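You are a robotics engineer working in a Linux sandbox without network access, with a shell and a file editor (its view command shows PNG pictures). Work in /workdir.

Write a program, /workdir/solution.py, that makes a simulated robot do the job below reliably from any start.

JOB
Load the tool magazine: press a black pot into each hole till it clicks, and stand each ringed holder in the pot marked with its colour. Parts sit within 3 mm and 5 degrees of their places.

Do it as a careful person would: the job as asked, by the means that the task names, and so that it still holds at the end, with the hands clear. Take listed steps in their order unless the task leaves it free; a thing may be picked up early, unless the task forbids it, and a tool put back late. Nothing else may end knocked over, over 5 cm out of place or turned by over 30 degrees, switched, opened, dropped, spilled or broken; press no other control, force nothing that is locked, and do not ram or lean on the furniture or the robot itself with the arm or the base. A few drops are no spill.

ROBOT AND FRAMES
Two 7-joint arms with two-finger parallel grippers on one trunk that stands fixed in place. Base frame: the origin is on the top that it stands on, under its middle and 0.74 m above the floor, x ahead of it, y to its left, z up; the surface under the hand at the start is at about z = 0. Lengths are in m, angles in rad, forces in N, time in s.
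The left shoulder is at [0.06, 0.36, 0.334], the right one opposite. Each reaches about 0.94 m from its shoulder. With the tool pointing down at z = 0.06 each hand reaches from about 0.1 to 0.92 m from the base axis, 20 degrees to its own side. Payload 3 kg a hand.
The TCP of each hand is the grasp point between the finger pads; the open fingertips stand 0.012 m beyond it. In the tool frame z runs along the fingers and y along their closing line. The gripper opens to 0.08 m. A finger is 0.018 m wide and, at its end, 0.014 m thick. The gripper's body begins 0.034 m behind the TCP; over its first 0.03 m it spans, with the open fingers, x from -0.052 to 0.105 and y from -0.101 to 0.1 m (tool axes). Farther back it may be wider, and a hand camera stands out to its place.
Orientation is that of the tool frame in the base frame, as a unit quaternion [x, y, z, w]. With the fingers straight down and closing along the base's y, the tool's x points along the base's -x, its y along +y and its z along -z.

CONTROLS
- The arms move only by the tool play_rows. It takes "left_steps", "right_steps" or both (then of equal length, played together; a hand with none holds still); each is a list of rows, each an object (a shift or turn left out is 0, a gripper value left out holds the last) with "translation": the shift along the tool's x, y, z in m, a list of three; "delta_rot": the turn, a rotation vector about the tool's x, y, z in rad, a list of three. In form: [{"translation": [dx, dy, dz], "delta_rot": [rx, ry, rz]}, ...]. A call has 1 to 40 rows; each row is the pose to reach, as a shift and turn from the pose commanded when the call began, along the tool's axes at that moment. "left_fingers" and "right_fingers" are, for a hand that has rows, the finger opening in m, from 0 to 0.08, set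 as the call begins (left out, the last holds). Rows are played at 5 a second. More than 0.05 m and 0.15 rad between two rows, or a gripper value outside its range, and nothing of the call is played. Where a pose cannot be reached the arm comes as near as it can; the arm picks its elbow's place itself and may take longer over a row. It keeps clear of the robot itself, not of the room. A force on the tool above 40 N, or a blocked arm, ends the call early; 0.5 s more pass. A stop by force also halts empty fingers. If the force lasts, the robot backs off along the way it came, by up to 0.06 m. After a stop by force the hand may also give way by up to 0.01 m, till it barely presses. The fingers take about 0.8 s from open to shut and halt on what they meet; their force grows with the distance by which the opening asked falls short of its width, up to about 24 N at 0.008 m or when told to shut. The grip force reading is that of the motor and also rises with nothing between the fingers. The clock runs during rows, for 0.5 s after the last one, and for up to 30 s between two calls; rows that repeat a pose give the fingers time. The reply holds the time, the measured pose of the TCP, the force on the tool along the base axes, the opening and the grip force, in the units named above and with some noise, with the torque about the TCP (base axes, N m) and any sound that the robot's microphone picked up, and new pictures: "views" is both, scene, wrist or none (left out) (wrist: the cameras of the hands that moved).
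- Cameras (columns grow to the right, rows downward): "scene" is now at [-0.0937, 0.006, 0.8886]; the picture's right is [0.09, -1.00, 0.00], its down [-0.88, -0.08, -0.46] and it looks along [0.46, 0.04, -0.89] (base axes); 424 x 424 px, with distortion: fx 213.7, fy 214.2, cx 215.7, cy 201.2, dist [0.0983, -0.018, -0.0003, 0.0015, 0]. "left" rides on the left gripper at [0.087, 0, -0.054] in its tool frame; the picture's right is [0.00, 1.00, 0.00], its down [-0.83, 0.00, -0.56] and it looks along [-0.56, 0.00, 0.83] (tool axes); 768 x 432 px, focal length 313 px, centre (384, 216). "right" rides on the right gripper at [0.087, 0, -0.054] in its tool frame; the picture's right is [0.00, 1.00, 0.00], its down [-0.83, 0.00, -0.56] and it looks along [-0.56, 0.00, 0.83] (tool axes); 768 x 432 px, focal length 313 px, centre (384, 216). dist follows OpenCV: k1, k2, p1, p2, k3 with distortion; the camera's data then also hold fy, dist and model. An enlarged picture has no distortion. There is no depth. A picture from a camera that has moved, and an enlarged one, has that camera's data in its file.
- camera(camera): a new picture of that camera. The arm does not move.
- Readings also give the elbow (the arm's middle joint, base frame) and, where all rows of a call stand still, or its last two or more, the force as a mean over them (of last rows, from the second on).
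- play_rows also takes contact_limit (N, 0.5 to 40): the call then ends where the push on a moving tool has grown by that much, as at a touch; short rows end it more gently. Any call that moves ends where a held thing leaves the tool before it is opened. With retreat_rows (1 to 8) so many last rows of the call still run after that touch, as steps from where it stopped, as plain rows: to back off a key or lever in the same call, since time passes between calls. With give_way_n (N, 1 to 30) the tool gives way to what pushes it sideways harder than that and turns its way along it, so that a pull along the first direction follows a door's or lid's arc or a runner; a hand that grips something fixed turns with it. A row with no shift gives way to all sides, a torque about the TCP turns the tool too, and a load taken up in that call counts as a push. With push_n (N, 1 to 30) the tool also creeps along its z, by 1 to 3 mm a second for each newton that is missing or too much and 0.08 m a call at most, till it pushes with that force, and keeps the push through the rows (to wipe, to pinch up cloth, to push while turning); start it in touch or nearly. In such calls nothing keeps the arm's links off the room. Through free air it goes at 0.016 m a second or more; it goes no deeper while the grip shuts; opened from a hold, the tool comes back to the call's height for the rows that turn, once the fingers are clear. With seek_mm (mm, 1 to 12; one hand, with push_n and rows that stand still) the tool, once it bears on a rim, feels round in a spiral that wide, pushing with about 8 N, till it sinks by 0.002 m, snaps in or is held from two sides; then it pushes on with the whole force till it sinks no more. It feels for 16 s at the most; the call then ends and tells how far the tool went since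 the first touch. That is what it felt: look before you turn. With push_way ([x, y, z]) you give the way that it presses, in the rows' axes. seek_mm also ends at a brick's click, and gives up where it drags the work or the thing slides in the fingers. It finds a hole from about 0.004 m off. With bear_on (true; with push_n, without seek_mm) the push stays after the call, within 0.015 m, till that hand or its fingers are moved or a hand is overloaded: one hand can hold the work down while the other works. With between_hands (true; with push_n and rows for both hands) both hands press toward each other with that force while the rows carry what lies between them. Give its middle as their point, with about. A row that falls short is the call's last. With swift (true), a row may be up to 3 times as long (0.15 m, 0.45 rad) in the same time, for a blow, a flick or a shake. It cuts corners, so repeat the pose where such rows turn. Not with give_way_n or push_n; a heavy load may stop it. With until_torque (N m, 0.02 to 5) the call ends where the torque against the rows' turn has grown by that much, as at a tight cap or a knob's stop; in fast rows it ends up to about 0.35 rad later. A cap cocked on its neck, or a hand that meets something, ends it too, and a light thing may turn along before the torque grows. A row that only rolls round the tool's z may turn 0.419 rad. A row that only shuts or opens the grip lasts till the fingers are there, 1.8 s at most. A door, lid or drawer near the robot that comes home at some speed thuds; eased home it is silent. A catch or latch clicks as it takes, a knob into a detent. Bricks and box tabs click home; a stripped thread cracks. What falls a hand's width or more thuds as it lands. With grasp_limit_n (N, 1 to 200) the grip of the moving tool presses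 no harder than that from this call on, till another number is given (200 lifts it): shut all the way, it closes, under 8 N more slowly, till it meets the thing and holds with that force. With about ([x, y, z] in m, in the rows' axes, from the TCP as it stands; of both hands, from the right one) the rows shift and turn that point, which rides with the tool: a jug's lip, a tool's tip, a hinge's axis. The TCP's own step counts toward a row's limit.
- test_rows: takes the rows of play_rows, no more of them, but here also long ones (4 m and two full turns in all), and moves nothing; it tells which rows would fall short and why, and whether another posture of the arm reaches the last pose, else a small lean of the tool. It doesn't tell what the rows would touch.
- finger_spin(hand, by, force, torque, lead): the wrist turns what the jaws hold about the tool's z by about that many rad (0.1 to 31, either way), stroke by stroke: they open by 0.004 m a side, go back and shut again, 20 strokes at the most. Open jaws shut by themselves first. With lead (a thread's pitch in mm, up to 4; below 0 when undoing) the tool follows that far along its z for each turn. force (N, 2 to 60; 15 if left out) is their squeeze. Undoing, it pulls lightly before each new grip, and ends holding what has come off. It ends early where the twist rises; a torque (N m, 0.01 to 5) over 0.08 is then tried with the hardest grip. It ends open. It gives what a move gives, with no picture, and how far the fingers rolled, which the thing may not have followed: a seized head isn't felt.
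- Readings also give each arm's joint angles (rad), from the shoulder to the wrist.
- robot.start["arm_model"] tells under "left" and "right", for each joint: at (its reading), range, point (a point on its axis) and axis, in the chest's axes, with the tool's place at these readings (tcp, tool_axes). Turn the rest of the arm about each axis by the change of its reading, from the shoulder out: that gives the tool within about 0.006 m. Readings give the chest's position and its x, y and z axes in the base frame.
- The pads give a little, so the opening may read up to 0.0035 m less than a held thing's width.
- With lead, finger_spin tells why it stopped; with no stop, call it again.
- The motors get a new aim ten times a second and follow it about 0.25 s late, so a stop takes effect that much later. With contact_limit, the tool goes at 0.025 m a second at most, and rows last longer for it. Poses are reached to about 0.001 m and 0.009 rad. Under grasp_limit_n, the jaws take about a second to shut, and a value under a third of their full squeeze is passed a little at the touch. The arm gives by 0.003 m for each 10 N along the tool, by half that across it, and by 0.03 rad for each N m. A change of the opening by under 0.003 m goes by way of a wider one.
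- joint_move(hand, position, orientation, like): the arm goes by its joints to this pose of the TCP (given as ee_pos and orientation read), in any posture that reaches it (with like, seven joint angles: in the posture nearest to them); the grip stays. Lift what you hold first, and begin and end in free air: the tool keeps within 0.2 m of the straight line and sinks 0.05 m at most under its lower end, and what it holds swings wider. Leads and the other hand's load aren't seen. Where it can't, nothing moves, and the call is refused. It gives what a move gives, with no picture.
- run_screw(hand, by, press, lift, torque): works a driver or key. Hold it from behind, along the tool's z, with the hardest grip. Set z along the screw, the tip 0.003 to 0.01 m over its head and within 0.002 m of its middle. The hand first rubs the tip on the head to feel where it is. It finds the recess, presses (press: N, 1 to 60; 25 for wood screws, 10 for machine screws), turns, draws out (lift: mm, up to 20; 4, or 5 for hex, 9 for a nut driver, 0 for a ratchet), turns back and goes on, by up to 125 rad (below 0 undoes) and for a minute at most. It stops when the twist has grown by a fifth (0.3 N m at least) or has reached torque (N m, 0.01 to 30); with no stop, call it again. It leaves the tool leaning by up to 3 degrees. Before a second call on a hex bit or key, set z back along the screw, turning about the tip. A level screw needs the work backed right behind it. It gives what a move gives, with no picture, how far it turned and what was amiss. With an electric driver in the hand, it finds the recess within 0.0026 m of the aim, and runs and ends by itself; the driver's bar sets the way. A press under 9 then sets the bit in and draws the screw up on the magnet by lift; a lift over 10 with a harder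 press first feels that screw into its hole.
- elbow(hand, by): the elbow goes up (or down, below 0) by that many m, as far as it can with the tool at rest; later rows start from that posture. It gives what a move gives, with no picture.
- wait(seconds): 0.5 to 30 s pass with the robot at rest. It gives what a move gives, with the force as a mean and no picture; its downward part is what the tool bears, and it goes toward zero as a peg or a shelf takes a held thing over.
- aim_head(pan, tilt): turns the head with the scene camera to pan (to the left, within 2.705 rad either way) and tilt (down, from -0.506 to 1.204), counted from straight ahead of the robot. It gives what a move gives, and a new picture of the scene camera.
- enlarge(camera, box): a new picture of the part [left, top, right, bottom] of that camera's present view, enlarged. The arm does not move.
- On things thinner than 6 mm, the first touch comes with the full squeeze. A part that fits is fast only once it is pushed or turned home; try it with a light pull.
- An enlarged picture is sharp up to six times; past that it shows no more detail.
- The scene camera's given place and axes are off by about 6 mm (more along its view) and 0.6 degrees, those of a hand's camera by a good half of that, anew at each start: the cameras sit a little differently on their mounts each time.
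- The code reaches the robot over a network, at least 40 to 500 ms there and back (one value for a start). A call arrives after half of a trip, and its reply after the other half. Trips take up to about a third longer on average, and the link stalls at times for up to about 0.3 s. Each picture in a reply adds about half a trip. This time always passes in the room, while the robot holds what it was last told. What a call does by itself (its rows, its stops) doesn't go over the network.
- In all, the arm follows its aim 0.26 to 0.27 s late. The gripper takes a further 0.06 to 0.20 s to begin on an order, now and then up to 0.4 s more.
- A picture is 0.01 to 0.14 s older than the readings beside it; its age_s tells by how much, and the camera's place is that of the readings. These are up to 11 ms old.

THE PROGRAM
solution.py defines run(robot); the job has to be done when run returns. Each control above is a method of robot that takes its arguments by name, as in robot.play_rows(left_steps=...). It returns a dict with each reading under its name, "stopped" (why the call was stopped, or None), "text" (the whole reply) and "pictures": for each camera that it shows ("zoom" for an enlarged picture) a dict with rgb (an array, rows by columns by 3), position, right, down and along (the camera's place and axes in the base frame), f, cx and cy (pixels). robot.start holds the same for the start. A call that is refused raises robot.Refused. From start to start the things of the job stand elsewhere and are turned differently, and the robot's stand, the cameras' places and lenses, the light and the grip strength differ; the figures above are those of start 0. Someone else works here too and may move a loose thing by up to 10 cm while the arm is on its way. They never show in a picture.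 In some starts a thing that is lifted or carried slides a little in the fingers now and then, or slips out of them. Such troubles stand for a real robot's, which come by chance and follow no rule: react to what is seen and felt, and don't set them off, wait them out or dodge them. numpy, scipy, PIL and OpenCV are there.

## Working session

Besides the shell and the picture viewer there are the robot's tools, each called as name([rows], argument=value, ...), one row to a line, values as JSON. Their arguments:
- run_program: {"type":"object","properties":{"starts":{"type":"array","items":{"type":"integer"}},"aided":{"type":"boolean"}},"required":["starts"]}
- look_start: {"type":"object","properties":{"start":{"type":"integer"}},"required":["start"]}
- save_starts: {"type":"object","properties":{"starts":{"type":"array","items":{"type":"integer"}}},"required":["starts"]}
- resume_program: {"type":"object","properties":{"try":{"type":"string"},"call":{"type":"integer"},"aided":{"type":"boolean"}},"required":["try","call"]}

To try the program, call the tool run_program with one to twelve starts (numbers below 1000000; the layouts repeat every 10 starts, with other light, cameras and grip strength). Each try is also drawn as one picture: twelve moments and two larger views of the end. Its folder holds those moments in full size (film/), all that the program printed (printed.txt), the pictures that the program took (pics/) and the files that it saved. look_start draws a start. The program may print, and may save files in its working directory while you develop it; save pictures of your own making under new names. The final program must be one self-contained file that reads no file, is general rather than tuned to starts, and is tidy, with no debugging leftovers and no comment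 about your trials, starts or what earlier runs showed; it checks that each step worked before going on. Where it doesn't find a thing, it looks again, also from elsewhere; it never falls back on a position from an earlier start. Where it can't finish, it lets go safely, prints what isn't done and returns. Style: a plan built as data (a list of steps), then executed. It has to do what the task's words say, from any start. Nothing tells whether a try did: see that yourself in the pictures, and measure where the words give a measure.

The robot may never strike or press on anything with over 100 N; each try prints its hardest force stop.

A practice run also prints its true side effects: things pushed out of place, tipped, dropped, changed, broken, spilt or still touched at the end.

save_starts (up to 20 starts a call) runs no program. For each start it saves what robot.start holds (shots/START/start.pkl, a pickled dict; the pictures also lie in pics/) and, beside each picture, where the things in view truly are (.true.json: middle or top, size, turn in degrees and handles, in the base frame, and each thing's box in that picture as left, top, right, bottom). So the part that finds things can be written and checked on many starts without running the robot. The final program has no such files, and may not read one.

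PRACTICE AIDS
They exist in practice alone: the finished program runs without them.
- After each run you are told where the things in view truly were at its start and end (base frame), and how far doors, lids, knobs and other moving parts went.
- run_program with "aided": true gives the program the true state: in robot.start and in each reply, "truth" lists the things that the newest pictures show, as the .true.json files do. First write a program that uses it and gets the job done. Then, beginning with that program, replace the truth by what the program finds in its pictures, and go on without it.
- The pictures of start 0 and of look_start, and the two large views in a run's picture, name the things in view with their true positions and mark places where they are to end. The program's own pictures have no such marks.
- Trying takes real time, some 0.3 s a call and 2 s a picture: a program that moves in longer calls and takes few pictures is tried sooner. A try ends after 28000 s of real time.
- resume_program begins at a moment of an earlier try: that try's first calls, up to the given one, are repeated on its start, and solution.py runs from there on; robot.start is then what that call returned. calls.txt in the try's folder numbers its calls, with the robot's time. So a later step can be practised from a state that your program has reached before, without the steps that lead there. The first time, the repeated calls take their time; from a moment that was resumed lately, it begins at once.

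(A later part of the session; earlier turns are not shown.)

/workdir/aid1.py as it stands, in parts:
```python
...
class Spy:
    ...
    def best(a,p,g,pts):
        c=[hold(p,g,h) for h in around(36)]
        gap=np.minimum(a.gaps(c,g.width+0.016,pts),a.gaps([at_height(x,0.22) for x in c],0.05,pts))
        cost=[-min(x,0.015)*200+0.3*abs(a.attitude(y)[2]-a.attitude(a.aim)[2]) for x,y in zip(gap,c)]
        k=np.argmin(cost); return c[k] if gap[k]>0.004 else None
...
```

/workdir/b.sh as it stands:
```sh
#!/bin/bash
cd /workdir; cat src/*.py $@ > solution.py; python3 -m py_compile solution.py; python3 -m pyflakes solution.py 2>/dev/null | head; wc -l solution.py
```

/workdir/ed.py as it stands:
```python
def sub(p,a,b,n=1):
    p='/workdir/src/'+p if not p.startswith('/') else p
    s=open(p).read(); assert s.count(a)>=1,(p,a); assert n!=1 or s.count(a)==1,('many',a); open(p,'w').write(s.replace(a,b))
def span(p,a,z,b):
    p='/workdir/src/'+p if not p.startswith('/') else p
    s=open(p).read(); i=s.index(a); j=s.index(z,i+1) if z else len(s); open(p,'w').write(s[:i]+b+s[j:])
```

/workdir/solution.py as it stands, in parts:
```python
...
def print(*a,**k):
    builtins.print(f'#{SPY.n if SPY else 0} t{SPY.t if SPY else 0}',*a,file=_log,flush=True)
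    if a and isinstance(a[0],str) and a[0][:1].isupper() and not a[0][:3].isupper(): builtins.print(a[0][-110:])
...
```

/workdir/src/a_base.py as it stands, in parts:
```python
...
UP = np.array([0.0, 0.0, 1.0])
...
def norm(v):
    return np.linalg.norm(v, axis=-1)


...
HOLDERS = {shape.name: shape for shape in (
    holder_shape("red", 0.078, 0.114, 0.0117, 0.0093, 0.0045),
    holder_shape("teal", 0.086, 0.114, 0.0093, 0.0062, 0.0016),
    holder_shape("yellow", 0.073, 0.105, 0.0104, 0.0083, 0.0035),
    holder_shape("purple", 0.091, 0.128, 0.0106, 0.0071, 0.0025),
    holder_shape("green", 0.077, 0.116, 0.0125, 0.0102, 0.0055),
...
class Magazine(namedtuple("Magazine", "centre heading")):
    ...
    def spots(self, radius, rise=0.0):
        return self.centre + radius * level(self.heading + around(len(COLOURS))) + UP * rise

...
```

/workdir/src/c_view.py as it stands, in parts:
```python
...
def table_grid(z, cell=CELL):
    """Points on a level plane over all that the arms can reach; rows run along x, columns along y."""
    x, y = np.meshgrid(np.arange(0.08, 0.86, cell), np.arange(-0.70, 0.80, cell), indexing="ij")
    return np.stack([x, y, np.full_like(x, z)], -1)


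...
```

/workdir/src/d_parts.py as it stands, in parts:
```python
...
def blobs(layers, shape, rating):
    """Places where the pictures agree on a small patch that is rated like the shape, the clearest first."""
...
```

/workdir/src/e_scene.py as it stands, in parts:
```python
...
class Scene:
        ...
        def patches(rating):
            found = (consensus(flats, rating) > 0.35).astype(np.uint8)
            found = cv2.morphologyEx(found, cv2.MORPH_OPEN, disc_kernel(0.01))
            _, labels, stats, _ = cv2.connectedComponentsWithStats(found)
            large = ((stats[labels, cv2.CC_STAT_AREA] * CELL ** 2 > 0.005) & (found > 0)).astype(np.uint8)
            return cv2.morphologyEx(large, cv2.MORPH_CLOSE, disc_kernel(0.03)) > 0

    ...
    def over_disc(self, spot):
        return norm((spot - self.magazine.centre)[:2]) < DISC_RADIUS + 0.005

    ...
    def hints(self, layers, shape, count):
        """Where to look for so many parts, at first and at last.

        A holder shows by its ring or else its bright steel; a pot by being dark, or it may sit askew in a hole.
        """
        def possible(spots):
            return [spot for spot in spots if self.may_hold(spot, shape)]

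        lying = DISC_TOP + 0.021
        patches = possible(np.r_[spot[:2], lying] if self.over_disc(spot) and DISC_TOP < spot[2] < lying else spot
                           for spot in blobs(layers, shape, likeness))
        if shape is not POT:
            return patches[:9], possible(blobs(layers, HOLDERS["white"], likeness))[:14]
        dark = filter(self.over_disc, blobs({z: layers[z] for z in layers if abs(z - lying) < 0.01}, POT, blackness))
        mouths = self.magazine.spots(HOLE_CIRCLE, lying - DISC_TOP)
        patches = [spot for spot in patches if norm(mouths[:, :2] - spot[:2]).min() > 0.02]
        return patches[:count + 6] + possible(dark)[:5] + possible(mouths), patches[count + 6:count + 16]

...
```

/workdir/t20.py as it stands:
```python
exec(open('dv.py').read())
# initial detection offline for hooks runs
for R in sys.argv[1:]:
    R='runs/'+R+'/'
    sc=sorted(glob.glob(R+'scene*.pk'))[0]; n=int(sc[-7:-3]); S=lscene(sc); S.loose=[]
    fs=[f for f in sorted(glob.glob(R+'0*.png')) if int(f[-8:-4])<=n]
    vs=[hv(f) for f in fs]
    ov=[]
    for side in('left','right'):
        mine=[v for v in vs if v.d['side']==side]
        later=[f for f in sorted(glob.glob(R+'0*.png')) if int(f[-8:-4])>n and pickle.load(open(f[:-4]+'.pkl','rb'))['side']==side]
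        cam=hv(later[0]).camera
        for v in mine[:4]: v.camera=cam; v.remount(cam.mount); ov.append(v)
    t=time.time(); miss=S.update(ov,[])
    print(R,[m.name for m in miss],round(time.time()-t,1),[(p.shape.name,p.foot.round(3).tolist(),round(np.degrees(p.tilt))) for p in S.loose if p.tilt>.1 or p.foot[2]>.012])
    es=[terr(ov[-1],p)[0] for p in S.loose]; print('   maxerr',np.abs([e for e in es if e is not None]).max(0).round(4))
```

```bash
cd /workdir && cat src/d_parts.py src/f_plan.py
```

```text
# ---------------------------------------------------------------------------- finding pots and holders

PAINT, BORE, NOSE, STEEL = range(4)  # kinds of edges
EDGE_WEIGHTS = np.array([1.0, 1.0, 0.7, 0.25])
RING = 2  # which section of a holder is painted

SURE, LIKELY = 0.62, 0.48  # shares of a part's edges that are where they should be

# seen: the number of edge points in sight.
Sighting = namedtuple("Sighting", "part sureness seen")


def crossed_by(section, eye, points):
    """In a part's frame: whether the lines of sight to the points cross a section, and whether before them."""
    low, high, first, last = section
    rays = points - eye + 1e-9
    span = np.sort((np.array([low, high]) - eye[2]) / rays[:, 2:], 1)
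    share = np.clip(-(rays[:, :2] @ eye[:2]) / (rays[:, :2] ** 2).sum(1), *span.T)
    nearest = eye + share[:, None] * rays
    return norm(nearest[:, :2]) < np.interp(nearest[:, 2], (low, high), (first, last)) + 0.0008, share < 0.998


def outline(part, view):
    """Points on the part's visible edges, in its own frame, with their tangents, outward sides and kinds."""
    eye = (view.at - part.foot) @ turn(swing(UP, part.axis))
    facing, away = np.arctan2(eye[1], eye[0]), norm(eye[:2]) + 1e-6
    spokes, edges = level(facing + around(24)), []
    kinds = (PAINT, PAINT) if part.shape is POT else (STEEL, STEEL, PAINT, NOSE, NOSE)
    for index, (low, high, first, last) in enumerate(part.shape.sections):
        taper = (last - first) / (high - low)
        graze = (first + taper * (eye[2] - low)) / away
        front = np.cos(around(24)) > graze
        points, tangents = [], []
        for height, radius, face_seen in ((low, first, eye[2] < low), (high, last, eye[2] > high)):
            rim = spokes[front != face_seen][::1 if radius > 0.013 else 3]
            if radius > 0.013 or height == high:
                chamfer = 0.0013 if height == 0 or index > RING + 1 else 0.0005 * (index < RING)
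                points.append((radius - chamfer) * rim + UP * height)
                tangents.append(np.cross(UP, rim) * (1 if (height == high) == face_seen else -1))
        for sign in (-1, 1) if abs(graze) < 1 else ():
            spoke = level(facing + sign * np.arccos(graze))
            rise = np.arange(0.002, high - low - 0.001, 0.003)[:, None]
            points.append((first + taper * rise) * spoke + UP * (low + rise))
            tangents.append(np.tile(sign * (UP + taper * spoke), (len(rise), 1)))
        points, tangents = np.vstack(points), np.vstack(tangents)
        free = np.ones(len(points), bool)
        for other, section in enumerate(part.shape.sections):
            if other != index:
                crossed, before = crossed_by(section, eye, points)
                free &= ~(crossed & (before | (kinds[other] == kinds[index])))
        edges.append((points[free], tangents[free], np.full(free.sum(), kinds[index])))
    if part.shape is POT and eye[2] - POT_TOP > 0.3 * away:
        edges.append((BORE_RADIUS * spokes + UP * (POT_TOP - 0.001), np.cross(spokes, UP), np.full(24, BORE)))
    return [np.concatenate(column) for column in zip(*edges)]


def edge_rating(kind, shape, camera):
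    """Rates how much a place looks like this kind of edge of the shape; a clear one is above 1."""
    def contrast(slope, inside, outside):
        return norm(slope) / (1.5 + 0.02 * (inside.mean(-1) + outside.mean(-1)))

    def dark_inside(slope, inside, outside):
        return contrast(slope, inside, outside) * np.where(slope.sum(-1) > 0, 1, 0.4)

    def pot(slope, inside, outside):
        return dark_inside(slope, inside, outside) * ramp(likeness(inside, POT, camera), -0.1, 0.3)

    def bore(slope, inside, outside):
        return contrast(slope, inside, outside) * (slope.sum(-1) < 0) * ramp(likeness(inside, POT, camera), 0, 0.2)

    return (pot if shape is POT else paint_edge(shape, camera), bore, dark_inside, contrast)[kind]


def nudged(part, state):
    """The part with its middle shifted by the first three numbers and its axis tilted by the last two."""
    axis = turn(swing(UP, part.axis)) @ unit(np.r_[state[3:], 1])
    return Part(part.shape, part.middle + state[:3] - part.shape.middle * axis, axis)


def scan_outline(part, view, doubt, others):
    """Scan across the part's edges; yields each kind with its scan, its shift for a nudge and the picture's scale."""
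    local, tangents, kinds = outline(part, view)
    axes = turn(swing(UP, part.axis))
    points = part.foot + local @ axes.T
    seen = view.shows(points) & ~is_hidden(view, points, others)
    tangents = tangents @ axes.T
    pixels, normals = edge_normals(view, points, tangents, np.cross(tangents, unit(view.at - points)))
    motions = [*np.eye(3), np.cross(axes[:, 1], points - part.middle), np.cross(-axes[:, 0], points - part.middle)]
    slope = np.stack([((view.project(points + 1e-5 * motion) - pixels) * normals).sum(1) for motion in motions], 1) / 1e-5
    for kind in np.unique(kinds[seen]):
        rows = seen & (kinds == kind)
        reach = min(2 + 1.5 * norm(slope[rows] @ doubt).max(), 60)
        scan = Scan(view, pixels[rows], normals[rows], reach, edge_rating(kind, part.shape, view.camera))
        yield kind, scan, slope[rows], view.scale(part.middle)


def fit_part(views, guess, reach=0.005, tilt_doubt=0.04, others=(), play=np.zeros((1, 5))):
    """Fit a part to its edges in the pictures.

    The guess is good to about reach and tilt_doubt; play holds rows of further nudges that it may have had.
    """
    views = [view for view in views
             if norm(view.at - guess.middle) < 0.6 and view.shows(guess.middle + 0.012 * CORNERS).any()]
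    spread = np.diag(np.r_[np.broadcast_to(reach, 3), tilt_doubt, tilt_doubt] ** 2) + play.T @ play
    doubt, firmness = np.linalg.cholesky(spread), np.linalg.inv(spread)
    scans = [scan for view in views for scan in scan_outline(guess, view, doubt, others)]
    if not scans:
        return Sighting(guess, 0.0, 0)
    random, best = np.random.default_rng(0), np.zeros((1, 5))
    for share in (0.8, 0.4, 0.2, 0.1):
        states = best[np.arange(500) % len(best)] + share * random.normal(size=(500, 5)) @ doubt.T
        slack = share * (0.25 * doubt[:3].max() + 0.008 * np.abs(doubt[3:]).max())
        score = sum(EDGE_WEIGHTS[kind] * scan.support(states @ slope.T, 0.5 + slack * scale).sum(1)
                    for kind, scan, slope, scale in scans)
        best = states[np.argsort((states @ firmness * states).sum(1) - score)[:12]]
    part, centre = nudged(guess, best[0]), best[0]
    scans = [scan for view in views for scan in scan_outline(part, view, doubt / 4, others)]
    state = np.zeros(5)
    for _ in range(6):
        matrix, vector = firmness, -firmness @ centre
        fits, seen = np.zeros(4), np.zeros(4)
        for kind, scan, slope, scale in scans:
            noise = 0.6 + 0.0004 * scale
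            offsets, strengths = scan.nearest(slope @ state, 1.5 * noise)
            miss, clearness = (offsets - slope @ state) / noise, ramp(strengths, 0.5, 1.5)
            weights = EDGE_WEIGHTS[kind] * clearness / (noise * (1.5 + miss ** 2)) ** 2
            matrix, vector = matrix + slope.T * weights @ slope, vector + slope.T @ (weights * offsets)
            fits[kind] += clearness[np.abs(miss) < 1].sum()
            seen[kind] += len(miss)
        state = np.linalg.solve(matrix, vector)
    sureness = min(fits @ EDGE_WEIGHTS / (seen @ EDGE_WEIGHTS + 5), 0.3 + fits[PAINT] / (seen[PAINT] + 2))
    return Sighting(nudged(part, state), sureness, seen[:STEEL].sum())


def slides(load, pose, opening):
    """How far a part in the fingers may have slid down, going by their opening."""
    return [drop for drop in np.arange(0, 0.1, 0.0055) if fills(lowered(load, pose, drop), opening)] or [0.0]


def lowered(load, pose, drop):
    return load._replace(foot=load.foot - drop * pose.axes[2])


def fit_load(view, load, pose, opening, swivel):
    """Fit a part in the fingers, which may have slid down, and swivelled by about so much between the pads."""
    closing, pads, drops = pose.axes[:, 1], pose.at + PAD_AHEAD * pose.axes[:, 2], slides(load, pose, opening)
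    from_above, options = load.axis[2] < -0.9, []
    for drop, angle in product(drops, 2.5 * swivel * np.arange(-3, 4) if swivel > 0.05 else [0.0]):
        axes = turn(angle * closing) @ pose.axes
        guess = load.carried_to(Pose(pads - PAD_AHEAD * axes[:, 2] - drop * UP, axes))
        tilt = (np.cross(closing, guess.axis) @ turn(swing(UP, guess.axis)))[:2]
        play = np.array([np.r_[0.003 * UP, 0, 0], np.r_[0.001 * closing, 0, 0],
                         swivel * np.r_[np.cross(closing, guess.middle - pads), tilt]])
        sighting = fit_part([view], guess, *((0.0001, 0.003) if from_above else (0.002, 0.02)), play=play)
        options.append((sighting.sureness - 3 * drop - 0.1 * np.sqrt(abs(angle)), sighting))
    return max(options, key=lambda option: option[0])[1]


def disc_kernel(outer, inner=-1.0):
    half = int(outer / CELL)
    radius = np.hypot(*np.mgrid[-half:half + 1, -half:half + 1]) * CELL
    return ((radius > inner) & (radius <= outer)).astype(np.uint8)


def zone_mean(image, zone):
    return cv2.filter2D(image.astype(np.float32), -1, (zone / zone.sum()).astype(np.float32))


def consensus(flats, rating):
    """For each cell of the table grid, the mean rating of its colour in the pictures that show it."""
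    total, count = np.zeros((2, *flats[0].seen.shape), np.float32)
    for colours, seen, camera in flats:
        total[seen] += rating(colours, camera)
        count += seen
    return total / (count + 0.3)


def blackness(rgb, _, camera):
    return ramp(tint(rgb, camera.dim_white)[1], 0.3, 0.15)


def blobs(layers, shape, rating):
    """Places where the pictures agree on a small patch that is rated like the shape, the clearest first."""
    responses = []
    for flats in layers.values():
        alike = consensus(flats, lambda rgb, camera: rating(rgb, shape, camera))
        response = zone_mean(alike, disc_kernel(0.021)) - zone_mean(alike, disc_kernel(0.04, 0.029))
        goes_on = cv2.dilate(zone_mean(alike, disc_kernel(0.013)), disc_kernel(0.044, 0.038))
        responses.append(response if shape is POT else response * (1 - 0.85 * goes_on))
    best, heights = np.max(responses, 0), np.array(list(layers))[np.argmax(responses, 0)]
    peaks = (best == cv2.dilate(best, disc_kernel(0.02))) & (best > 0.02)
    order = np.argsort(-best[peaks])
    return (table_grid(0.0)[peaks] + np.outer(heights[peaks], UP))[order]


def resting(shape, middle, axis):
    """The part with its middle here, raised if it would sink into the table."""
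    part = Part(shape, middle - shape.middle * axis, axis)
    return part._replace(foot=part.foot - UP * min(part.skin()[:, 2].min(), 0))


def best_of(sightings):
    return max(sightings, key=lambda sighting: sighting.sureness)


def fit_standing(views, shape, spot, others):
    """Fit a part that stands, or nearly so, to a patch of its colour."""
    sighting = fit_part(views, resting(shape, spot - 0.003 * UP, UP), (0.004, 0.004, 0.008), 0.08, others)
    if sighting.sureness > 0.3:
        sighting = fit_part(views, resting(shape, sighting.part.middle, sighting.part.axis), 0.003, 0.05, others)
        upright = fit_part(views, resting(shape, sighting.part.middle, UP), 0.003, 0.02, others)
        sighting = best_of([upright, sighting])
    return sighting


def fit_fallen(views, shape, spot, others):
    """Fit a part that may lie any way to a patch of its colour."""
    nearest = sorted((view for view in views if view.shows(spot + 0.01 * CORNERS).all()), key=lambda view: norm(view.at - spot))
    tilts = ((0.6, 8), (1.3, 12), (2.1, 8), (np.pi, 1)) if shape is POT else ((0.5, 8), (1.0, 12), (1.6, 16), (2.1, 12))
    axes = np.vstack([np.sin(tilt) * level(around(count)) + np.cos(tilt) * UP for tilt, count in tilts])
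    rough = [fit_part(nearest[:3], resting(shape, spot - 0.012 * UP, axis), (0.006, 0.006, 0.01), 0.16, others) for axis in axes]
    rough.sort(key=lambda sighting: -sighting.sureness)
    better = best_of(fit_part(views, sighting.part, 0.005, 0.1, others) for sighting in rough[:4])
    return fit_part(views, better.part, 0.003, 0.05, others)


def fit_any_way(views, shape, spot, others):
    fallen = fit_fallen(views, shape, spot, others)
    standing = best_of(fit_standing(views, shape, at, others) for at in (spot, fallen.part.middle))
    return standing if standing.sureness > fallen.sureness - 0.03 else fallen


def fit_again(views, part, others):
    """Fit a known part to new pictures; one that seemed to have fallen may turn out to stand."""
    sighting = fit_part(views, part, 0.003, others=others)
    return best_of([sighting, fit_standing(views, part.shape, part.middle, others)]) if part.tilt > 0.3 else sighting


def is_taken(spot, parts, within):
    return any(part.distance(spot) < within for part in parts)


# ---------------------------------------------------------------------------- planning moves

LOOK_HEIGHT = 0.2  # of the hand, when it looks at a part and when it travels empty
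CARRY_HEIGHT = 0.072  # of a carried part's lowest point, where nothing is in its way
HOVER = 0.034  # of a part over its place, before it is set in
FINGER_ROOM = 0.016  # how much wider than a part the fingers open
LEAST_GAP, GOOD_GAP = 0.003, 0.015
MISSES = 2  # after so many failures to bring a load home, it is put on the table and gripped anew

# way_out: the direction in which the hand comes and goes.
Stance = namedtuple("Stance", "pose way_out heading cost")
# hole: None on the table; onward: the grips, one of which must be possible there to get the part further.
Place = namedtuple("Place", "part hole onward")


def held_with(shape, grip):
    """The part in the tool frame."""
    axis = np.array([np.sin(grip.lean), 0.0, -np.cos(grip.lean)])
    return Part(shape, PAD_AHEAD * UP - grip.height * axis, axis)


def pose_holding(load, part, like):
    """The tool's pose that puts its load where the part is, turned as little as possible from these axes."""
    axes = turn(swing(like @ load.axis, part.axis)) @ like
    return Pose(part.foot - axes @ load.foot, axes)


def backed_off(pose, way_out):
    return shifted(pose, way_out * max(LOOK_HEIGHT - pose.at[2], 0) / way_out[2])


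def stances(arm, load, part, opening, points):
    """All ways for the open hand to come to the part, hold it like this load and leave."""
    first = pose_holding(load, part, TOOL_DOWN).axes
    poses = [pose_holding(load, part, spin @ first) for spin in turn(np.outer(around(36), part.axis))]
    ways = [unit(part.axis * max(part.axis[2], 0) - 0.35 * pose.axes[:, 2]) for pose in poses]
    options = [(pose, way, GOOD_GAP) for pose, way in zip(poses, ways) if way[2] > 0.6]
    if part.tilt < 0.1 and load.axis[2] < -0.9:
        points = points[points[:, 2] > max(poses[0].at[2] - 0.0135, part.foot[2] + 0.018)]
    for stage in (lambda pose, way: pose, backed_off, lambda pose, way: shifted(pose, CARRY_HEIGHT * UP),
                  *(lambda pose, way, out=out: shifted(pose, out * way) for out in (0.015, 0.035, 0.06, 0.09))):
        if options:
            gaps = arm.gaps([stage(pose, way) for pose, way, _ in options], opening, points)
            options = [(pose, way, min(gap, least)) for (pose, way, least), gap in zip(options, gaps) if gap > LEAST_GAP]
    return [Stance(pose, way, arm.attitude(pose)[2], GOOD_GAP / gap - 1 + 3 * abs(pose.axes[2, 1]))
            for pose, way, gap in options]


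def grip_stances(arm, part, grip, points):
    return stances(arm, held_with(part.shape, grip), part, grip.width + FINGER_ROOM, points)


def places(scene, arm, part, hole, points):
    """Where a part may be put, the best first: its seat, or else somewhere to take it up in a better grip."""
    shape, seat = part.shape, scene.magazine.seated(part.shape, hole)
    vacant = not is_taken(seat.point(0.03), [it for it in scene.loose if it is not part], 0.02)
    if vacant and arm.misses < MISSES:
        yield Place(seat, hole, None)
    final = [grip for grip in shape.grips
             if vacant and seats_with(held_with(shape, grip)) and grip_stances(arm, seat, grip, points)]
    for other, colour in enumerate(COLOURS) if final and shape is not POT and arm.misses < MISSES else ():
        spare = scene.magazine.seated(shape, other)
        empty = (HOLDERS[colour], other) not in scene.loaded and not is_taken(spare.middle, scene.loose, 0.025)
        if other != hole and (POT, other) in scene.loaded and empty:
            yield Place(spare, other, final)
    for spot in scene.free_spots(arm, part.middle, 0.04)[max(arm.misses - MISSES, 0) % 3:] if final or arm.load else ():
        yield Place(Part(shape, spot, UP), None, final or None)
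    upside_down = shape is POT and part.tilt > 2.5
    slope = -0.33 if upside_down else POT_SLOPE * (shape is POT)
    righting = [grip for grip in shape.grips if 0.7 < grip.lean < 1.25 - slope and grip.cost < AWKWARD]
    for room in (0.075, 0.05) if final and part.tilt > 0.5 else ():
        for spot in scene.free_spots(arm, part.middle, room):
            for heading in around(6) + arm.bearing(spot):
                lying = resting(shape, spot, unit(level(heading) + slope * UP))
                yield Place(lying, None, None if upside_down else righting)


def seats_with(load):
    """Whether the fingers are far enough up a part for it to go home."""
    fingertips = FINGERTIP * [(1, 1, 1), (-1, 1, 1)]
    return load.axis[2] < -0.1 and ((fingertips - load.foot) @ load.axis).min() > load.shape.sections[0][1] - 0.001


def deliveries(scene, arm, part, hole, loads, points):
    """The best place that the part can be put in as one of the loads, and the stances there for each load."""
    for place in places(scene, arm, part, hole, points):
        options = [stances(arm, load, place.part, width + FINGER_ROOM, points)
                   if place.hole is None or seats_with(load) else [] for load, width in loads]
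        if any(options) and (place.onward is None or any(grip_stances(arm, place.part, grip, points) for grip in place.onward)):
            return place, options
    return None, []


def plan_pick(scene, arm, part, hole, dearest):
    """The best grip and stance for taking up a part that is to go into the hole, or None."""
    points = scene.obstacles(without=part)
    picks = {grip: grip_stances(arm, part, grip, points) for grip in part.shape.grips if grip.cost < dearest}
    grips = [grip for grip in picks if picks[grip]]
    if not grips:
        return None
    _, puts = deliveries(scene, arm, part, hole, [(held_with(part.shape, grip), grip.width) for grip in grips], points)
    heading, options = arm.attitude(arm.aim)[2], []
    for grip, choices in zip(grips, puts):
        for pick in picks[grip] if choices else ():
            failures = sum(not differs(pick.pose, pose, 0.02, 0.5) for pose in scene.failed_grips)
            onward = min(put.cost + 0.4 * abs(put.heading - pick.heading) for put in choices)
            options.append((grip.cost + pick.cost + onward + 2 * failures + 0.1 * abs(pick.heading - heading), grip, pick))
    return min(options, key=lambda option: option[0])[1:] if options else None


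def plan_lift(scene, part):
    """The shortest sideways shift after which the part can be lifted past what overhangs it."""
    points = np.vstack([scene.magazine.skin(), *(other.skin() for other in scene.near(part.middle))])
    points = points[norm((points - part.middle)[:, :2]) < 0.15]
    if part.foot[2] < DISC_UNDERSIDE - 0.004:
        wanted = np.minimum(part.distance(points) - 0.002, 0.003)
        for length, heading in [(0, 0.0), *product((0.006, 0.015, 0.03, 0.05), around(12))]:
            slide = length * level(heading) + 0.001 * UP
            way = [slide / 2, *(slide + rise * UP for rise in np.arange(0, CARRY_HEIGHT, 0.006))]
            if all((part.distance(points - shift) > wanted).all() for shift in way):
                return slide
    return np.zeros(3)


def plan_drag(scene, arm, part, dearest):
    """How to pull a part under the shut fingertips to where it can be gripped: a stance and a shift, or None."""
    def can_be_gripped(it):
        return any(grip_stances(arm, it, grip, points) for grip in it.shape.grips if grip.cost < dearest)

    points, skin = scene.obstacles(without=part), part.skin()
    if np.ptp(skin[:, 2]) > 0.07 or can_be_gripped(part):
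        return None
    crest = Part(part.shape, part.point(np.mean(part.shape.sections[1][:2])), UP).at_height(skin[:, 2].max())
    tips = [Part(part.shape, FINGERTIP * (-np.sign(lean), 0, 1), np.array([np.sin(lean), 0, -np.cos(lean)]))
            for lean in (0.0, 0.3, -0.3, 0.6)]
    touches = sorted((it for tip in tips for it in stances(arm, tip, crest, 0.0, points)), key=lambda it: it.cost)
    wanted = np.minimum(part.distance(points) - 0.004, 0.0)
    drags = sorted(product((0.03, 0.06, 0.1, 0.15), around(8)), key=lambda it: it[0] * (1 + 1.5 * abs(np.sin(it[1]))))
    for length, angle in drags if touches else ():
        way = np.outer(np.arange(0.005, length + 0.001, 0.005), level(np.arctan2(*part.axis[1::-1]) + angle))
        moved = part._replace(foot=part.foot + way[-1])
        free = scene.inland(moved.middle) > 0.035 and all((part.distance(points - it) > wanted).all() for it in way)
        for touch in touches if free and can_be_gripped(moved) else ():
            if arm.gaps([shifted(touch.pose, shift) for shift in way], 0.0, points).min() > LEAST_GAP:
                return touch, way[-1]
    return None


def exposure(scene, arm, route):
    """A cost for carrying a load high up and close to the table's edge."""
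    at = stacked([route[0], *arm.between(route, 0.03, np.pi)])[0]
    nearness = np.exp(-np.array([scene.inland(spot) for spot in at[1:]]) / 0.04)
    return 50 * (norm(np.diff(at, axis=0)) * at[1:, 2] * nearness).sum()


def plan_route(scene, arm, goal, opening):
    """The best of some routes to the goal that stays in reach and clear of everything, or None."""
    start, points, routes = arm.aim, scene.obstacles(), []
    low, high = sorted((start.at[2], goal.at[2]))
    for z in (high, low, *(z for z in (high + 0.03, high + 0.07, high + 0.115, 0.3) if high < z <= 0.3)):
        first, last = at_height(start, z), at_height(goal, z)
        line = arm.between([first, last], 0.02)
        middle, aside = line[len(line) // 2], unit(np.cross(UP, last.at - first.at))
        home = np.array([0.52, 0.22 * arm.outward, z])
        detours = [[], *([shifted(middle, by * aside)] for by in (-0.06, 0.06, -0.13, 0.13)),
                   *([Pose(at, start.axes), Pose(at, goal.axes)] for at in (middle.at, first.at, last.at, home))]
        for detour in detours:
            route = [start, first, *detour, last, goal]
            cost = norm(np.diff(stacked(route)[0], axis=0)).sum() + 0.03 * len(detour) + 2 * abs(z - high)
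            routes.append((cost + exposure(scene, arm, route) if arm.load else cost, route))
    routes.sort(key=lambda option: option[0])
    for margin, (_, route) in product((0.012, 0.004), routes):
        gaps = arm.gaps([start, *arm.between(route, 0.015, 0.1)], opening, points, arm.load, spare=0.0)
        easing = 0.001 * (np.arange(len(gaps)) - 2)
        wanted = np.minimum(margin, np.minimum(max(gaps[0], 0.002) + easing, gaps[-1] + easing[::-1]))
        coming_into_reach = np.cumprod(gaps == -1) * (easing < 0.003) > 0
        if gaps[-1] > 0 and ((gaps >= wanted) | coming_into_reach).all():
            corners = [pose for before, pose in zip(route, route[1:]) if differs(pose, before) and differs(pose, goal)]
            return [*corners, goal]
    return None


def differs(pose, other, by=0.001, turned=0.01):
    return norm(pose.at - other.at) > by or norm(turn_of(pose.axes @ other.axes.T)) > turned
```

```bash
cd /workdir && cat > p.py <<'E'
from ed import *
sub('d_parts.py','''    order = np.argsort(-best[peaks])
    return (table_grid(0.0)[peaks] + np.outer(heights[peaks], UP))[order]
''','''    spots = (table_grid(0.0)[peaks] + np.outer(heights[peaks], UP))[np.argsort(-best[peaks])]
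    return [spot for index, spot in enumerate(spots) if (norm(spots[:index] - spot) > 0.012).all()]
''')
sub('e_scene.py','''            return patches[:9], possible(blobs(layers, HOLDERS["white"], likeness))[:14]
''','''            first = [spot for spot in patches if not self.over_disc(spot)][:8] + [*filter(self.over_disc, patches)][:3]
            return first, possible(blobs(layers, HOLDERS["white"], likeness))[:14]
''')
E
python3 p.py && ./b.sh && nproc && ls runs | grep -E '^01[14589]' | wc -l && (time OMP_NUM_THREADS=1 timeout 570 sh -c "ls runs | grep -E '^01[14589]' | xargs -P2 -n4 python3 t20.py") 2>&1 | grep -v maxerr | cut -c1-200
```

```text
1827 solution.py
2
25
runs/011_start6/ [] 24.6 [('yellow', [0.403, 0.386, 0.023], 94)]
runs/014_start20/ [] 7.5 [('pink', [0.615, 0.329, 0.003], 11)]
runs/014_start25/ [] 8.2 []
runs/014_start28/ [] 8.9 []
runs/011_start0/ [] 7.5 [('pink', [0.613, 0.329, 0.002], 12)]
runs/011_start1/ [] 8.4 []
runs/011_start2/ [] 23.5 []
runs/011_start3/ [] 23.7 [('red', [0.598, 0.528, 0.02], 90)]
runs/015_start42/ [] 8.9 []
runs/015_start44/ [] 7.9 []
runs/015_start47/ [] 6.8 []
runs/018_start51/ [] 6.2 []
runs/014_start29/ [] 8.8 []
runs/014_start33/ [] 23.5 [('red', [0.597, 0.528, 0.021], 91)]
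runs/014_start36/ [] 19.7 [('yellow', [0.403, 0.385, 0.023], 94)]
runs/015_start41/ [] 6.8 []
runs/018_start52/ [] 6.4 []
runs/018_start54/ [] 6.9 []
runs/018_start57/ [] 7.1 []
runs/019_start50/ [] 6.8 [('pink', [0.614, 0.329, 0.002], 12)]
runs/019_start59/ [] 12.9 []
runs/019_start53/ [] 19.7 [('red', [0.597, 0.528, 0.021], 91)]
runs/019_start55/ [] 6.8 []
runs/019_start56/ [] 21.5 [('yellow', [0.403, 0.385, 0.023], 95)]
runs/019_start58/ [] 8.3 []

real	2m48.765s
user	5m2.254s
sys	0m1.174s
```

```bash
cd /workdir && (time OMP_NUM_THREADS=1 timeout 1500 python3 t34.py '019*' '01[124]*') > t34.out 2>&1; cut -c1-150 t34.out | awk '{print}' | tail -70
```

```text
12_25 #399 v4 1s orange[279 335 43]t0/0 e1 s0.82 n130
12_25 #417 v13 2s orange[279 335 43]t0/0 e1 s0.83 n304
12_25 #473 v4 1s orange[279 335 43]t0/0 e1 s0.81 n130; pink[370 284 43]t0/0 e0 s0.87 n116
12_25 #491 v13 2s orange[278 335 43]t0/0 e1 s0.81 n304; pink[370 284 43]t0/0 e0 s0.84 n288
12_27 #128 v4 1s pot[ 393 -246 22]t0/0 e2 s0.89 n96
12_27 #323 v4 1s pot[ 552 -230 31]t0/0 e2 s0.94 n149
12_28 #273 v4 1s pot[ 602 -395 22]t0/0 e2 s0.90 n141
12_28 #315 v4 1s pot[ 638 -223 31]t0 s0.96 n155
12_28 #522 v4 1s blue[347 300 44]t0/0 e1 s0.81 n124
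14_25 #372 v4 18s MISS white 
14_25 #390 v13 30s MISS white 
14_25 #426 v4 23s MISS white 
14_25 #444 v13 36s MISS white 
14_29 #305 v4 5s green[516 519 20]t90/90 e1 s0.87 n265
14_29 #426 v4 4s green[477 534 20]t101/100 e1 s0.79 n215
14_33 #250 v4 11s red[600 571 21]t91/90 e1 s0.80 n216
14_33 #266 v4 13s red[600 571 21]t91/90 e1 s0.77 n190
14_33 #282 v4 16s red[600 571 20]t91/90 e0 s0.83 n194
14_33 #300 v13 17s red[600 571 20]t91/90 e0 s0.83 n194
14_33 #356 v4 8s red[600 571 20]t91/90 e0 s0.79 n194
14_33 #374 v13 16s red[600 571 20]t91/90 e0 s0.81 n196
14_33 #532 v4 12s red[600 571 21]t91/90 e1 s0.81 n195
14_33 #550 v13 14s red[600 571 21]t91/90 e1 s0.80 n195
14_33 #611 v4 10s red[600 571 21]t91/90 e0 s0.78 n178
14_33 #629 v13 12s red[600 571 21]t91/90 e0 s0.79 n178
19_50 #98 v8 2s pot[394 13 69]t11/12 e1 s0.90 n285
19_50 #184 v8 13s pot[370 -45 66]t0/0 e1 s0.81 n328
19_50 #229 v8 12s pot[ 659 -187 24]t72 s0.77 n214
19_50 #278 v8 2s pot[ 477 -163 31]t0/0 e1 s0.92 n371
19_50 #357 v8 1s pot[ 516 -426 22]t0 s0.91 n228
19_50 #442 v8 35s red[368 332 29]t69/69 e1 s0.88 n246; white[296 345 20]t91/90 e1 s0.77 n233
19_50 #545 v8 31s green[318 44 72]t122/122 e0 s0.73 n171
19_50 #653 v8 31s green[318 44 72]t122/122 e0 s0.74 n164
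19_53 #101 v8 2s pot[471 95 70]t15/16 e2 s0.87 n266
19_53 #171 v8 2s pot[ 384 -152 22]t0 s0.90 n280
19_53 #201 v8 2s pot[405 104 66]t0 s0.88 n262
19_53 #266 v8 11s pot[476 -74 28]t32/31 e2 s0.77 n380
19_53 #397 v8 15s white[517 151 64]t91/90 e1 s0.73 n342
19_53 #498 v8 7s orange[502 500 21]t90/90 e2 s0.68 n263
19_55 #104 v8 2s pot[495 169 66]t0/0 e2 s0.91 n297
19_55 #150 v8 2s pot[ 357 -261 22]t0/0 e2 s0.91 n242
19_55 #218 v8 12s pot[512 -78 33]t65/64 e1 s0.74 n385
19_55 #291 v8 2s pot[ 468 -148 31]t0 s0.94 n306
19_55 #412 v8 2s white[569 23 77]t0/0 e1 s0.73 n283
19_55 #517 v8 9s purple[389 246 20]t90/90 e1 s0.70 n410
19_56 #102 v8 2s pot[484 128 69]t9 s0.88 n287
19_56 #185 v8 2s pot[515 -40 67]t0/0 e2 s0.87 n363
19_56 #252 v8 7s pot[534 -84 33]t60/59 e2 s0.74 n419
19_56 #358 v8 17s white[490 114 64]t90/90 e1 s0.75 n306
19_56 #467 v8 7s red[536 98 64]t90/90 e1 s0.77 n290
19_58 #103 v8 2s pot[512 166 66]t0/0 e2 s0.78 n320
19_58 #169 v8 2s pot[ 547 -190 26]t0/0 e2 s0.83 n287; pot[512 166 65]t0/0 e2 s0.83 n331
19_58 #246 v8 13s pot[500 195 66]t0/0 e1 s0.76 n291; pot[ 384 -189 24]t74/73 e1 s0.77 n208
19_58 #285 v8 2s pot[310 180 21]t0/0 e2 s0.92 n230
19_58 #334 v8 14s pot[ 409 -105 5]t180/180 e0 s0.73 n155
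19_58 #371 v8 14s pot[366 -93 24]t74/72 e2 s0.77 n254
19_58 #417 v8 14s pot[353 -91 24]t73/72 e1 s0.67 n244
19_58 #554 v8 10s pot[448 1 58]t24/22 e2 s0.82 n322
19_58 #604 v8 1s pot[ 529 -136 30]t0/0 e1 s0.83 n356
19_58 #715 v8 2s white[586 22 77]t0/0 e2 s0.69 n290
19_58 #819 v8 2s teal[535 316 70]t0/0 e2 s0.74 n412
19_59 #102 v8 2s pot[504 148 66]t0 s0.86 n308
19_59 #216 v8 2s pot[428 39 65]t0/0 e1 s0.84 n269
19_59 #288 v8 1s pot[ 517 -181 31]t0 s0.93 n309
19_59 #393 v8 2s orange[462 352 70]t0/0 e1 s0.80 n215
19_59 #507 v8 7s green[355 419 20]t101/100 e1 s0.72 n184

real	5m11.663s
user	10m3.619s
sys	0m1.889s
```

```bash
cd /workdir && grep -c MISS t34.out; cat src/c_view.py; ./b.sh; awk 'length>120{print FILENAME": "FNR": "length}' src/*.py; python3 - <<'E'
import re,ast
s=open('/workdir/solution.py').read()
t=ast.parse(s)
names=set()
for n in ast.walk(t):
    if isinstance(n,(ast.FunctionDef,ast.ClassDef)): names.add(n.name)
    if isinstance(n,ast.Attribute) and isinstance(n.ctx,ast.Store): names.add(n.attr)
for n in t.body:
    if isinstance(n,ast.Assign):
        for x in ast.walk(n.targets[0]):
            if isinstance(x,ast.Name): names.add(x.id)
print([n for n in names if len(re.findall(r'\b'+n+r'\b',s))<2])
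E
```

```text
4
# ---------------------------------------------------------------------------- pictures

PAINTS = np.array([(205, 50, 45), (85, 205, 190), (240, 215, 40), (130, 60, 165), (55, 160, 65),
                   (240, 130, 35), (45, 80, 195), (235, 165, 190), (225, 222, 216)], np.float32)
DISC_GREY = np.array([0.347, 0.353, 0.372], np.float32)  # against white
CELL = 0.004  # of maps of the table
Flat = namedtuple("Flat", "colours seen camera")  # the colours of those cells that are seen


class Camera:
    """What has been learnt about a hand camera: its mounting error and how it shows the paints."""

    def __init__(self):
        self.mount = np.zeros(7)  # shift, turn and change of focal length
        self.paints = PAINTS
        self.dim_white = PAINTS[-1]  # white as told by a dark grey, which is never overexposed


class View:
    """One picture of a hand camera."""

    def __init__(self, picture, camera, pose, opening):
        self.rgb, self.camera = picture["rgb"].astype(np.float32), camera
        left, _, right = np.linalg.svd(np.stack([picture[k] for k in ("right", "down", "along")], 1))
        self.given = Pose(np.array(picture["position"], float), left @ right), picture["f"]
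        self.centre = np.array([picture["cx"], picture["cy"]]) - 0.5
        self.remount(camera.mount)
        hidden = np.zeros(self.rgb.shape[:2], np.uint8)
        for middle, half in list(zip(*hand_boxes(opening)))[-6:]:
            fill_hull(hidden, self.project(pose.at + (middle + (half + 0.0012) * CORNERS) @ pose.axes.T), 1)
        self.clear = 1 - hidden.astype(np.float32)

    def remount(self, mount):
        (at, axes), focal = self.given
        self.at, self.axes, self.focal = at + axes @ mount[:3], axes @ turn(mount[3:6]), focal * (1 + mount[6])

    def project(self, points):
        local = (points - self.at) @ self.axes
        return np.clip(self.centre + self.focal * local[..., :2] / np.maximum(local[..., 2:], 0.005), -9e3, 9e3)

    def scale(self, point):
        """Pixels for a metre at this point."""
        return self.focal / np.maximum((point - self.at) @ self.axes[:, 2], 0.02)

    def shows(self, points):
        return sample(self.clear, self.project(points)) > 0.99

    def flattened(self, z):
        """The picture laid out on the table grid at a height."""
        pixels = self.project(table_grid(z))
        seen = sample(self.clear, pixels) > 0.99
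        return Flat(sample(cv2.GaussianBlur(self.rgb, (0, 0), 0.8), pixels)[seen], seen, self.camera)

    def hide(self, part):
        for rims in section_rims(part):
            fill_hull(self.clear, self.project(rims), 0)


def fill_hull(image, pixels, value):
    cv2.fillConvexPoly(image, cv2.convexHull(np.round(pixels * 8).astype(np.int32)), value, shift=3)


def sample(image, pixels):
    """The image's values at these pixels; 0 outside it."""
    grid = np.asarray(pixels, np.float32)
    if not grid.size:
        return np.zeros(pixels.shape[:-1] + image.shape[2:], np.float32)
    grid = grid if grid.ndim == 3 else grid.reshape(1, -1, 2)
    return cv2.remap(image, grid, None, cv2.INTER_LINEAR).reshape(pixels.shape[:-1] + image.shape[2:])


def table_grid(z, cell=CELL):
    """Points on a level plane over all that the arms can reach; rows run along x, columns along y."""
    x, y = np.meshgrid(np.arange(0.08, 0.86, cell), np.arange(-0.70, 0.80, cell), indexing="ij")
    return np.stack([x, y, np.full_like(x, z)], -1)


def ramp(value, zero, one):
    return np.clip((value - zero) / (one - zero), 0, 1)


def tint(rgb, white):
    """A colour's offset from grey, whatever its brightness, and its brightness against white."""
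    balanced = rgb / white + np.float32(0.03)
    return balanced / balanced.sum(-1, keepdims=True) - np.float32(1 / 3), balanced.max(-1)


def hue_likeness(hue, paint, faintest):
    """From 0 to 1, how much hues are that of a paint, at no less than a share of its strength."""
    strength = hue @ paint / (paint @ paint)
    off_hue = norm(hue - strength[..., None] * paint) / (0.03 + np.maximum(strength, 0) * norm(paint))
    return ramp(strength, faintest, faintest + 0.2) * ramp(off_hue, 0.32, 0.22)


def likeness(rgb, shape, camera, lenient=False):
    """From 0 to 1, how much colours look like a pot, or like the paint of this holder's ring.

    With lenient, the paint may be washed out where the picture is overexposed, or be in deep shade.
    """
    if shape is POT:
        hue, light = tint(rgb, camera.dim_white)
        return ramp(light, 0.9, 0.2) * ramp(norm(hue), 0.06, 0.035)
    hue, light = tint(rgb, camera.paints[-1])
    if shape.name == "white":
        colourfulness = np.minimum(norm(hue), norm(tint(rgb, camera.dim_white)[0]))
        return ramp(light, 0.42, 0.8) * ramp(colourfulness, 0.045, 0.03)
    paint, paint_light = tint(camera.paints[COLOURS.index(shape.name)], camera.paints[-1])
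    pale_enough = ramp(norm(hue), 0.19, 0.15) if shape.name == "pink" else 1.0
    faintest = 0.55 - 0.43 * lenient * ramp(rgb.max(-1), 200, 250)
    return hue_likeness(hue, paint, faintest) * pale_enough * ramp(light / paint_light + 0.2 * lenient, 0.35, 0.5)


class Scan:
    """The edges on short lines across a picture: for each half pixel, where exactly one is and how strong.

    rating(slope, inside, outside) rates a place from the change of colour and the colours on both sides.
    """

    def __init__(self, view, pixels, normals, reach, rating):
        steps = np.arange(-np.ceil(reach) - 2.5, np.ceil(reach) + 2.6, 0.5)
        lines = pixels[:, None] + steps[:, None] * normals[:, None]
        aside = normals[:, None, ::-1] * (1, -1)
        colours = sum(sample(view.rgb, lines + k * aside) for k in (-1, 0, 1)) / 3
        slope = 2 * gaussian_filter1d(colours, 1.8, axis=1, order=1)
        clear, size = sample(view.clear, lines) > 0.99, norm(slope)
        before, here, after = size[:, 4:-6], size[:, 5:-5], size[:, 6:-4]
        crest = (here >= before) & (here > after) & clear[:, :-10] & clear[:, 10:]
        self.strengths = crest * rating(slope[:, 5:-5], colours[:, :-10], colours[:, 10:])
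        self.offsets = steps[5:-5] + crest * 0.25 * (after - before) / np.maximum(2 * here - before - after, 1e-6)

    def nearest(self, expected, within):
        """On each line, the offset and strength of the best edge near an expected offset."""
        best = (self.strengths * np.exp(-((self.offsets - np.c_[expected]) / within) ** 2)).argmax(1)
        return self.offsets[np.arange(len(best)), best], self.strengths[np.arange(len(best)), best]

    def support(self, expected, within):
        """For rows of expected offsets, how well each is backed by an edge, from 0 to 1."""
        clearness = ramp(self.strengths, 0.4, 2.5).astype(np.float32)
        spread = cv2.blur(cv2.dilate(clearness, np.ones((1, 2 * round(2 * within) + 1))), (2 * round(within) + 1, 1))
        columns = np.round(2 * expected).astype(int) + spread.shape[1] // 2 + 1
        return np.pad(spread, ((0, 0), (1, 1)))[np.arange(len(spread)), np.clip(columns, 0, spread.shape[1] + 1)]


def edge_normals(view, points, tangents, outward):
    """The pixels of edge points and the unit normals there, turned to the outward side."""
    pixels = view.project(points)
    normals = unit(view.project(points + 1e-4 * tangents) - pixels)[:, ::-1] * (1, -1)
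    flip = ((view.project(points + 1e-4 * outward) - pixels) * normals).sum(1) < 0
    return pixels, np.where(flip[:, None], -normals, normals)


def is_hidden(view, points, parts):
    """Which of the points lie behind one of the parts."""
    cover = np.zeros(view.clear.shape, np.uint8)
    for part in parts:
        if (part.middle - view.at) @ view.axes[:, 2] > 0.02:
            for rims in section_rims(part):
                fill_hull(cover, view.project(rims), 255)
    return sample(cv2.dilate(cover, np.ones((5, 5))), view.project(points)) > 0


def section_rims(part):
    """For each section of the part, points on its lower and upper rim."""
    circle = level(around(24)) @ turn(swing(UP, part.axis)).T
    return [np.vstack([part.point(low) + first * circle, part.point(high) + last * circle])
            for low, high, first, last in part.shape.sections]


# ---------------------------------------------------------------------------- finding the magazine

def spot_magazine(view, cell=0.002):
    """Search a picture for the circle of colour dots; gives the magazine roughly, or None."""
    grid = table_grid(DISC_TOP, cell)
    flat = sample(view.rgb * view.clear[..., None], view.project(grid))
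    radius = np.hypot(*np.mgrid[-10:11, -10:11]) * cell

    def mean_and_spread(zone):
        kernel = (zone / zone.sum()).astype(np.float32)
        mean = cv2.filter2D(flat, -1, kernel)
        return mean, np.sqrt(np.maximum(cv2.filter2D(flat ** 2, -1, kernel) - mean ** 2, 0).sum(2))

    inner, inner_spread = mean_and_spread(radius < DOT_RADIUS - 0.004)
    outer, outer_spread = mean_and_spread((radius > DOT_RADIUS + 0.003) & (radius < DOT_RADIUS + 0.007))
    dotness = norm(inner - outer) / (15 + 2 * inner_spread + outer_spread) * (inner.max(2) > outer.max(2))
    peaks = np.argwhere((dotness == cv2.dilate(dotness, np.ones((9, 9)))) & (dotness > 0.7))
    dots, nearby = grid[tuple(peaks.T)], cv2.dilate(dotness, np.ones((3, 3)))
    spacing = 2 * DOT_CIRCLE * np.sin(np.pi / len(COLOURS))
    best, best_score = None, 4.5
    for a, b in product(dots, dots):
        if abs(norm(a - b) - spacing) < 0.005:
            centre = (a + b) / 2 + np.cross(UP, unit(b - a)) * DOT_CIRCLE * np.cos(np.pi / len(COLOURS))
            found = Magazine(centre, np.arctan2(*(a - centre)[1::-1]))
            score = np.minimum(sample(nearby, ((found.dots() - grid[0, 0]) / cell)[:, 1::-1]), 1.0).sum()
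            if score > best_score:
                best, best_score = found, score
    if best is None:
        return None
    hues = tint(sample(inner, ((best.dots() - grid[0, 0]) / cell)[:, 1::-1]), view.camera.paints[-1])[0]
    paints = tint(view.camera.paints, view.camera.paints[-1])[0]
    first = np.argmin([np.minimum(norm(np.roll(hues, -k, 0) - paints), 0.2).sum() for k in range(len(COLOURS))])
    return Magazine(best.centre, wrap(best.heading + around(len(COLOURS))[first]))


def mark_edges():
    """Edge points of the dots and rim marks in the magazine's frame, their outward normals and their colours."""
    spokes, arc = level(around(20)), level(np.linspace(-0.17, 0.17, 6))
    points, normals = [[DOT_CIRCLE, 0, 0] + DOT_RADIUS * spokes, MARK_INSIDE * arc], [spokes, -arc]
    for sign in (-1, 1):
        points.append(np.outer(MARK_INSIDE + np.array([0.0035, 0.005, 0.0065]), level(sign * MARK_ANGLE)))
        normals.append(np.tile(level(sign * (MARK_ANGLE + np.pi / 2)), (3, 1)))
    points, normals = np.vstack(points) + UP * DOT_RISE, np.vstack(normals)
    turns = turn(around(len(COLOURS))[:, None] * UP)
    return (np.vstack([points @ t.T for t in turns]), np.vstack([normals @ t.T for t in turns]),
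            np.repeat(COLOURS, len(points)))


def fit_magazine(views, magazine, parts=(), calibrate=False):
    """Fit the magazine, and with calibrate also the camera's mount, to the edges of its colour marks.

    Gives the magazine, the number of edge points that agree with it and the number that should be in sight.
    """
    camera = views[0].camera
    points, outward, names = mark_edges()
    start = np.r_[magazine.centre, magazine.heading, camera.mount if calibrate else []]
    doubt = np.array([0.02, 0.02, 0.001, 0.1] + calibrate * ([0.004] * 3 + [0.008] * 3 + [0.005]))
    state = start

    def errors(state):
        placed, rows = state[:3] + points @ turn(UP * state[3]).T, []
        for view, chosen, found, normals in matches:
            if calibrate:
                view.remount(state[4:])
            rows.append(((view.project(placed[chosen]) - found) * normals).sum(1))
        return np.concatenate([*rows, (state - start) / doubt])

    for reach in (0.008, 0.004, 0.002):
        axes, matches, in_sight = turn(UP * state[3]), [], 0
        placed, out = state[:3] + points @ axes.T, outward @ axes.T
        for view in views:
            pixels, normals = edge_normals(view, placed, np.cross(UP, out), out)
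            wide = np.abs(((view.project(placed - 0.008 * out) - pixels) * normals).sum(1)) > 4
            seen = wide & view.shows(placed + 0.004 * out) & view.shows(placed - 0.004 * out)
            seen &= ~is_hidden(view, placed, parts)
            in_sight += seen.sum()
            for name in np.unique(names[seen]):
                chosen = np.flatnonzero(seen & (names == name))
                width = max(2.5, reach * view.scale(placed[chosen[0]]))
                scan = Scan(view, pixels[chosen], normals[chosen], width, paint_edge(HOLDERS[name], camera))
                offsets, strengths = scan.nearest(0, width)
                found, good = pixels[chosen] + offsets[:, None] * normals[chosen], strengths > 0.7
                matches.append((view, chosen[good], found[good], normals[chosen[good]]))
        fit = least_squares(errors, state, loss="soft_l1", f_scale=0.5, x_scale=1e-3, max_nfev=15)
        state = fit.x
    agree = (np.abs(errors(state)[:-len(state)]) < 1.5).sum()
    if calibrate:
        camera.mount = state[4:]
    return Magazine(state[:3], state[3]), agree, in_sight


def paint_edge(shape, camera):
    """Rates edges that have this holder's paint on their inner side only."""
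    return lambda slope, inside, outside: (norm(slope) / 3 * likeness(inside, shape, camera, lenient=True)
                                           * (1 - 0.9 * likeness(outside, shape, camera)))


def learn_paints(views, magazines):
    """Note how the camera shows the magazine's dots and its disc."""
    def colours(spots):
        inside = 0.005 * level(around(8))
        return np.median(np.hstack([sample(view.rgb, view.project(spots(magazine)[:, None] + inside))
                                    for view, magazine in zip(views, magazines)]), axis=1)

    camera = views[0].camera
    white = np.median(colours(Magazine.webs), axis=0) / DISC_GREY
    camera.paints, camera.dim_white = colours(Magazine.dots), white * min(1.0, 255 / white.max())

1827 solution.py
src/b_arm.py: 132: 121
src/d_parts.py: 90: 122
src/d_parts.py: 219: 128
src/d_parts.py: 222: 129
src/f_plan.py: 45: 121
src/f_plan.py: 90: 128
src/f_plan.py: 108: 123
[]
```

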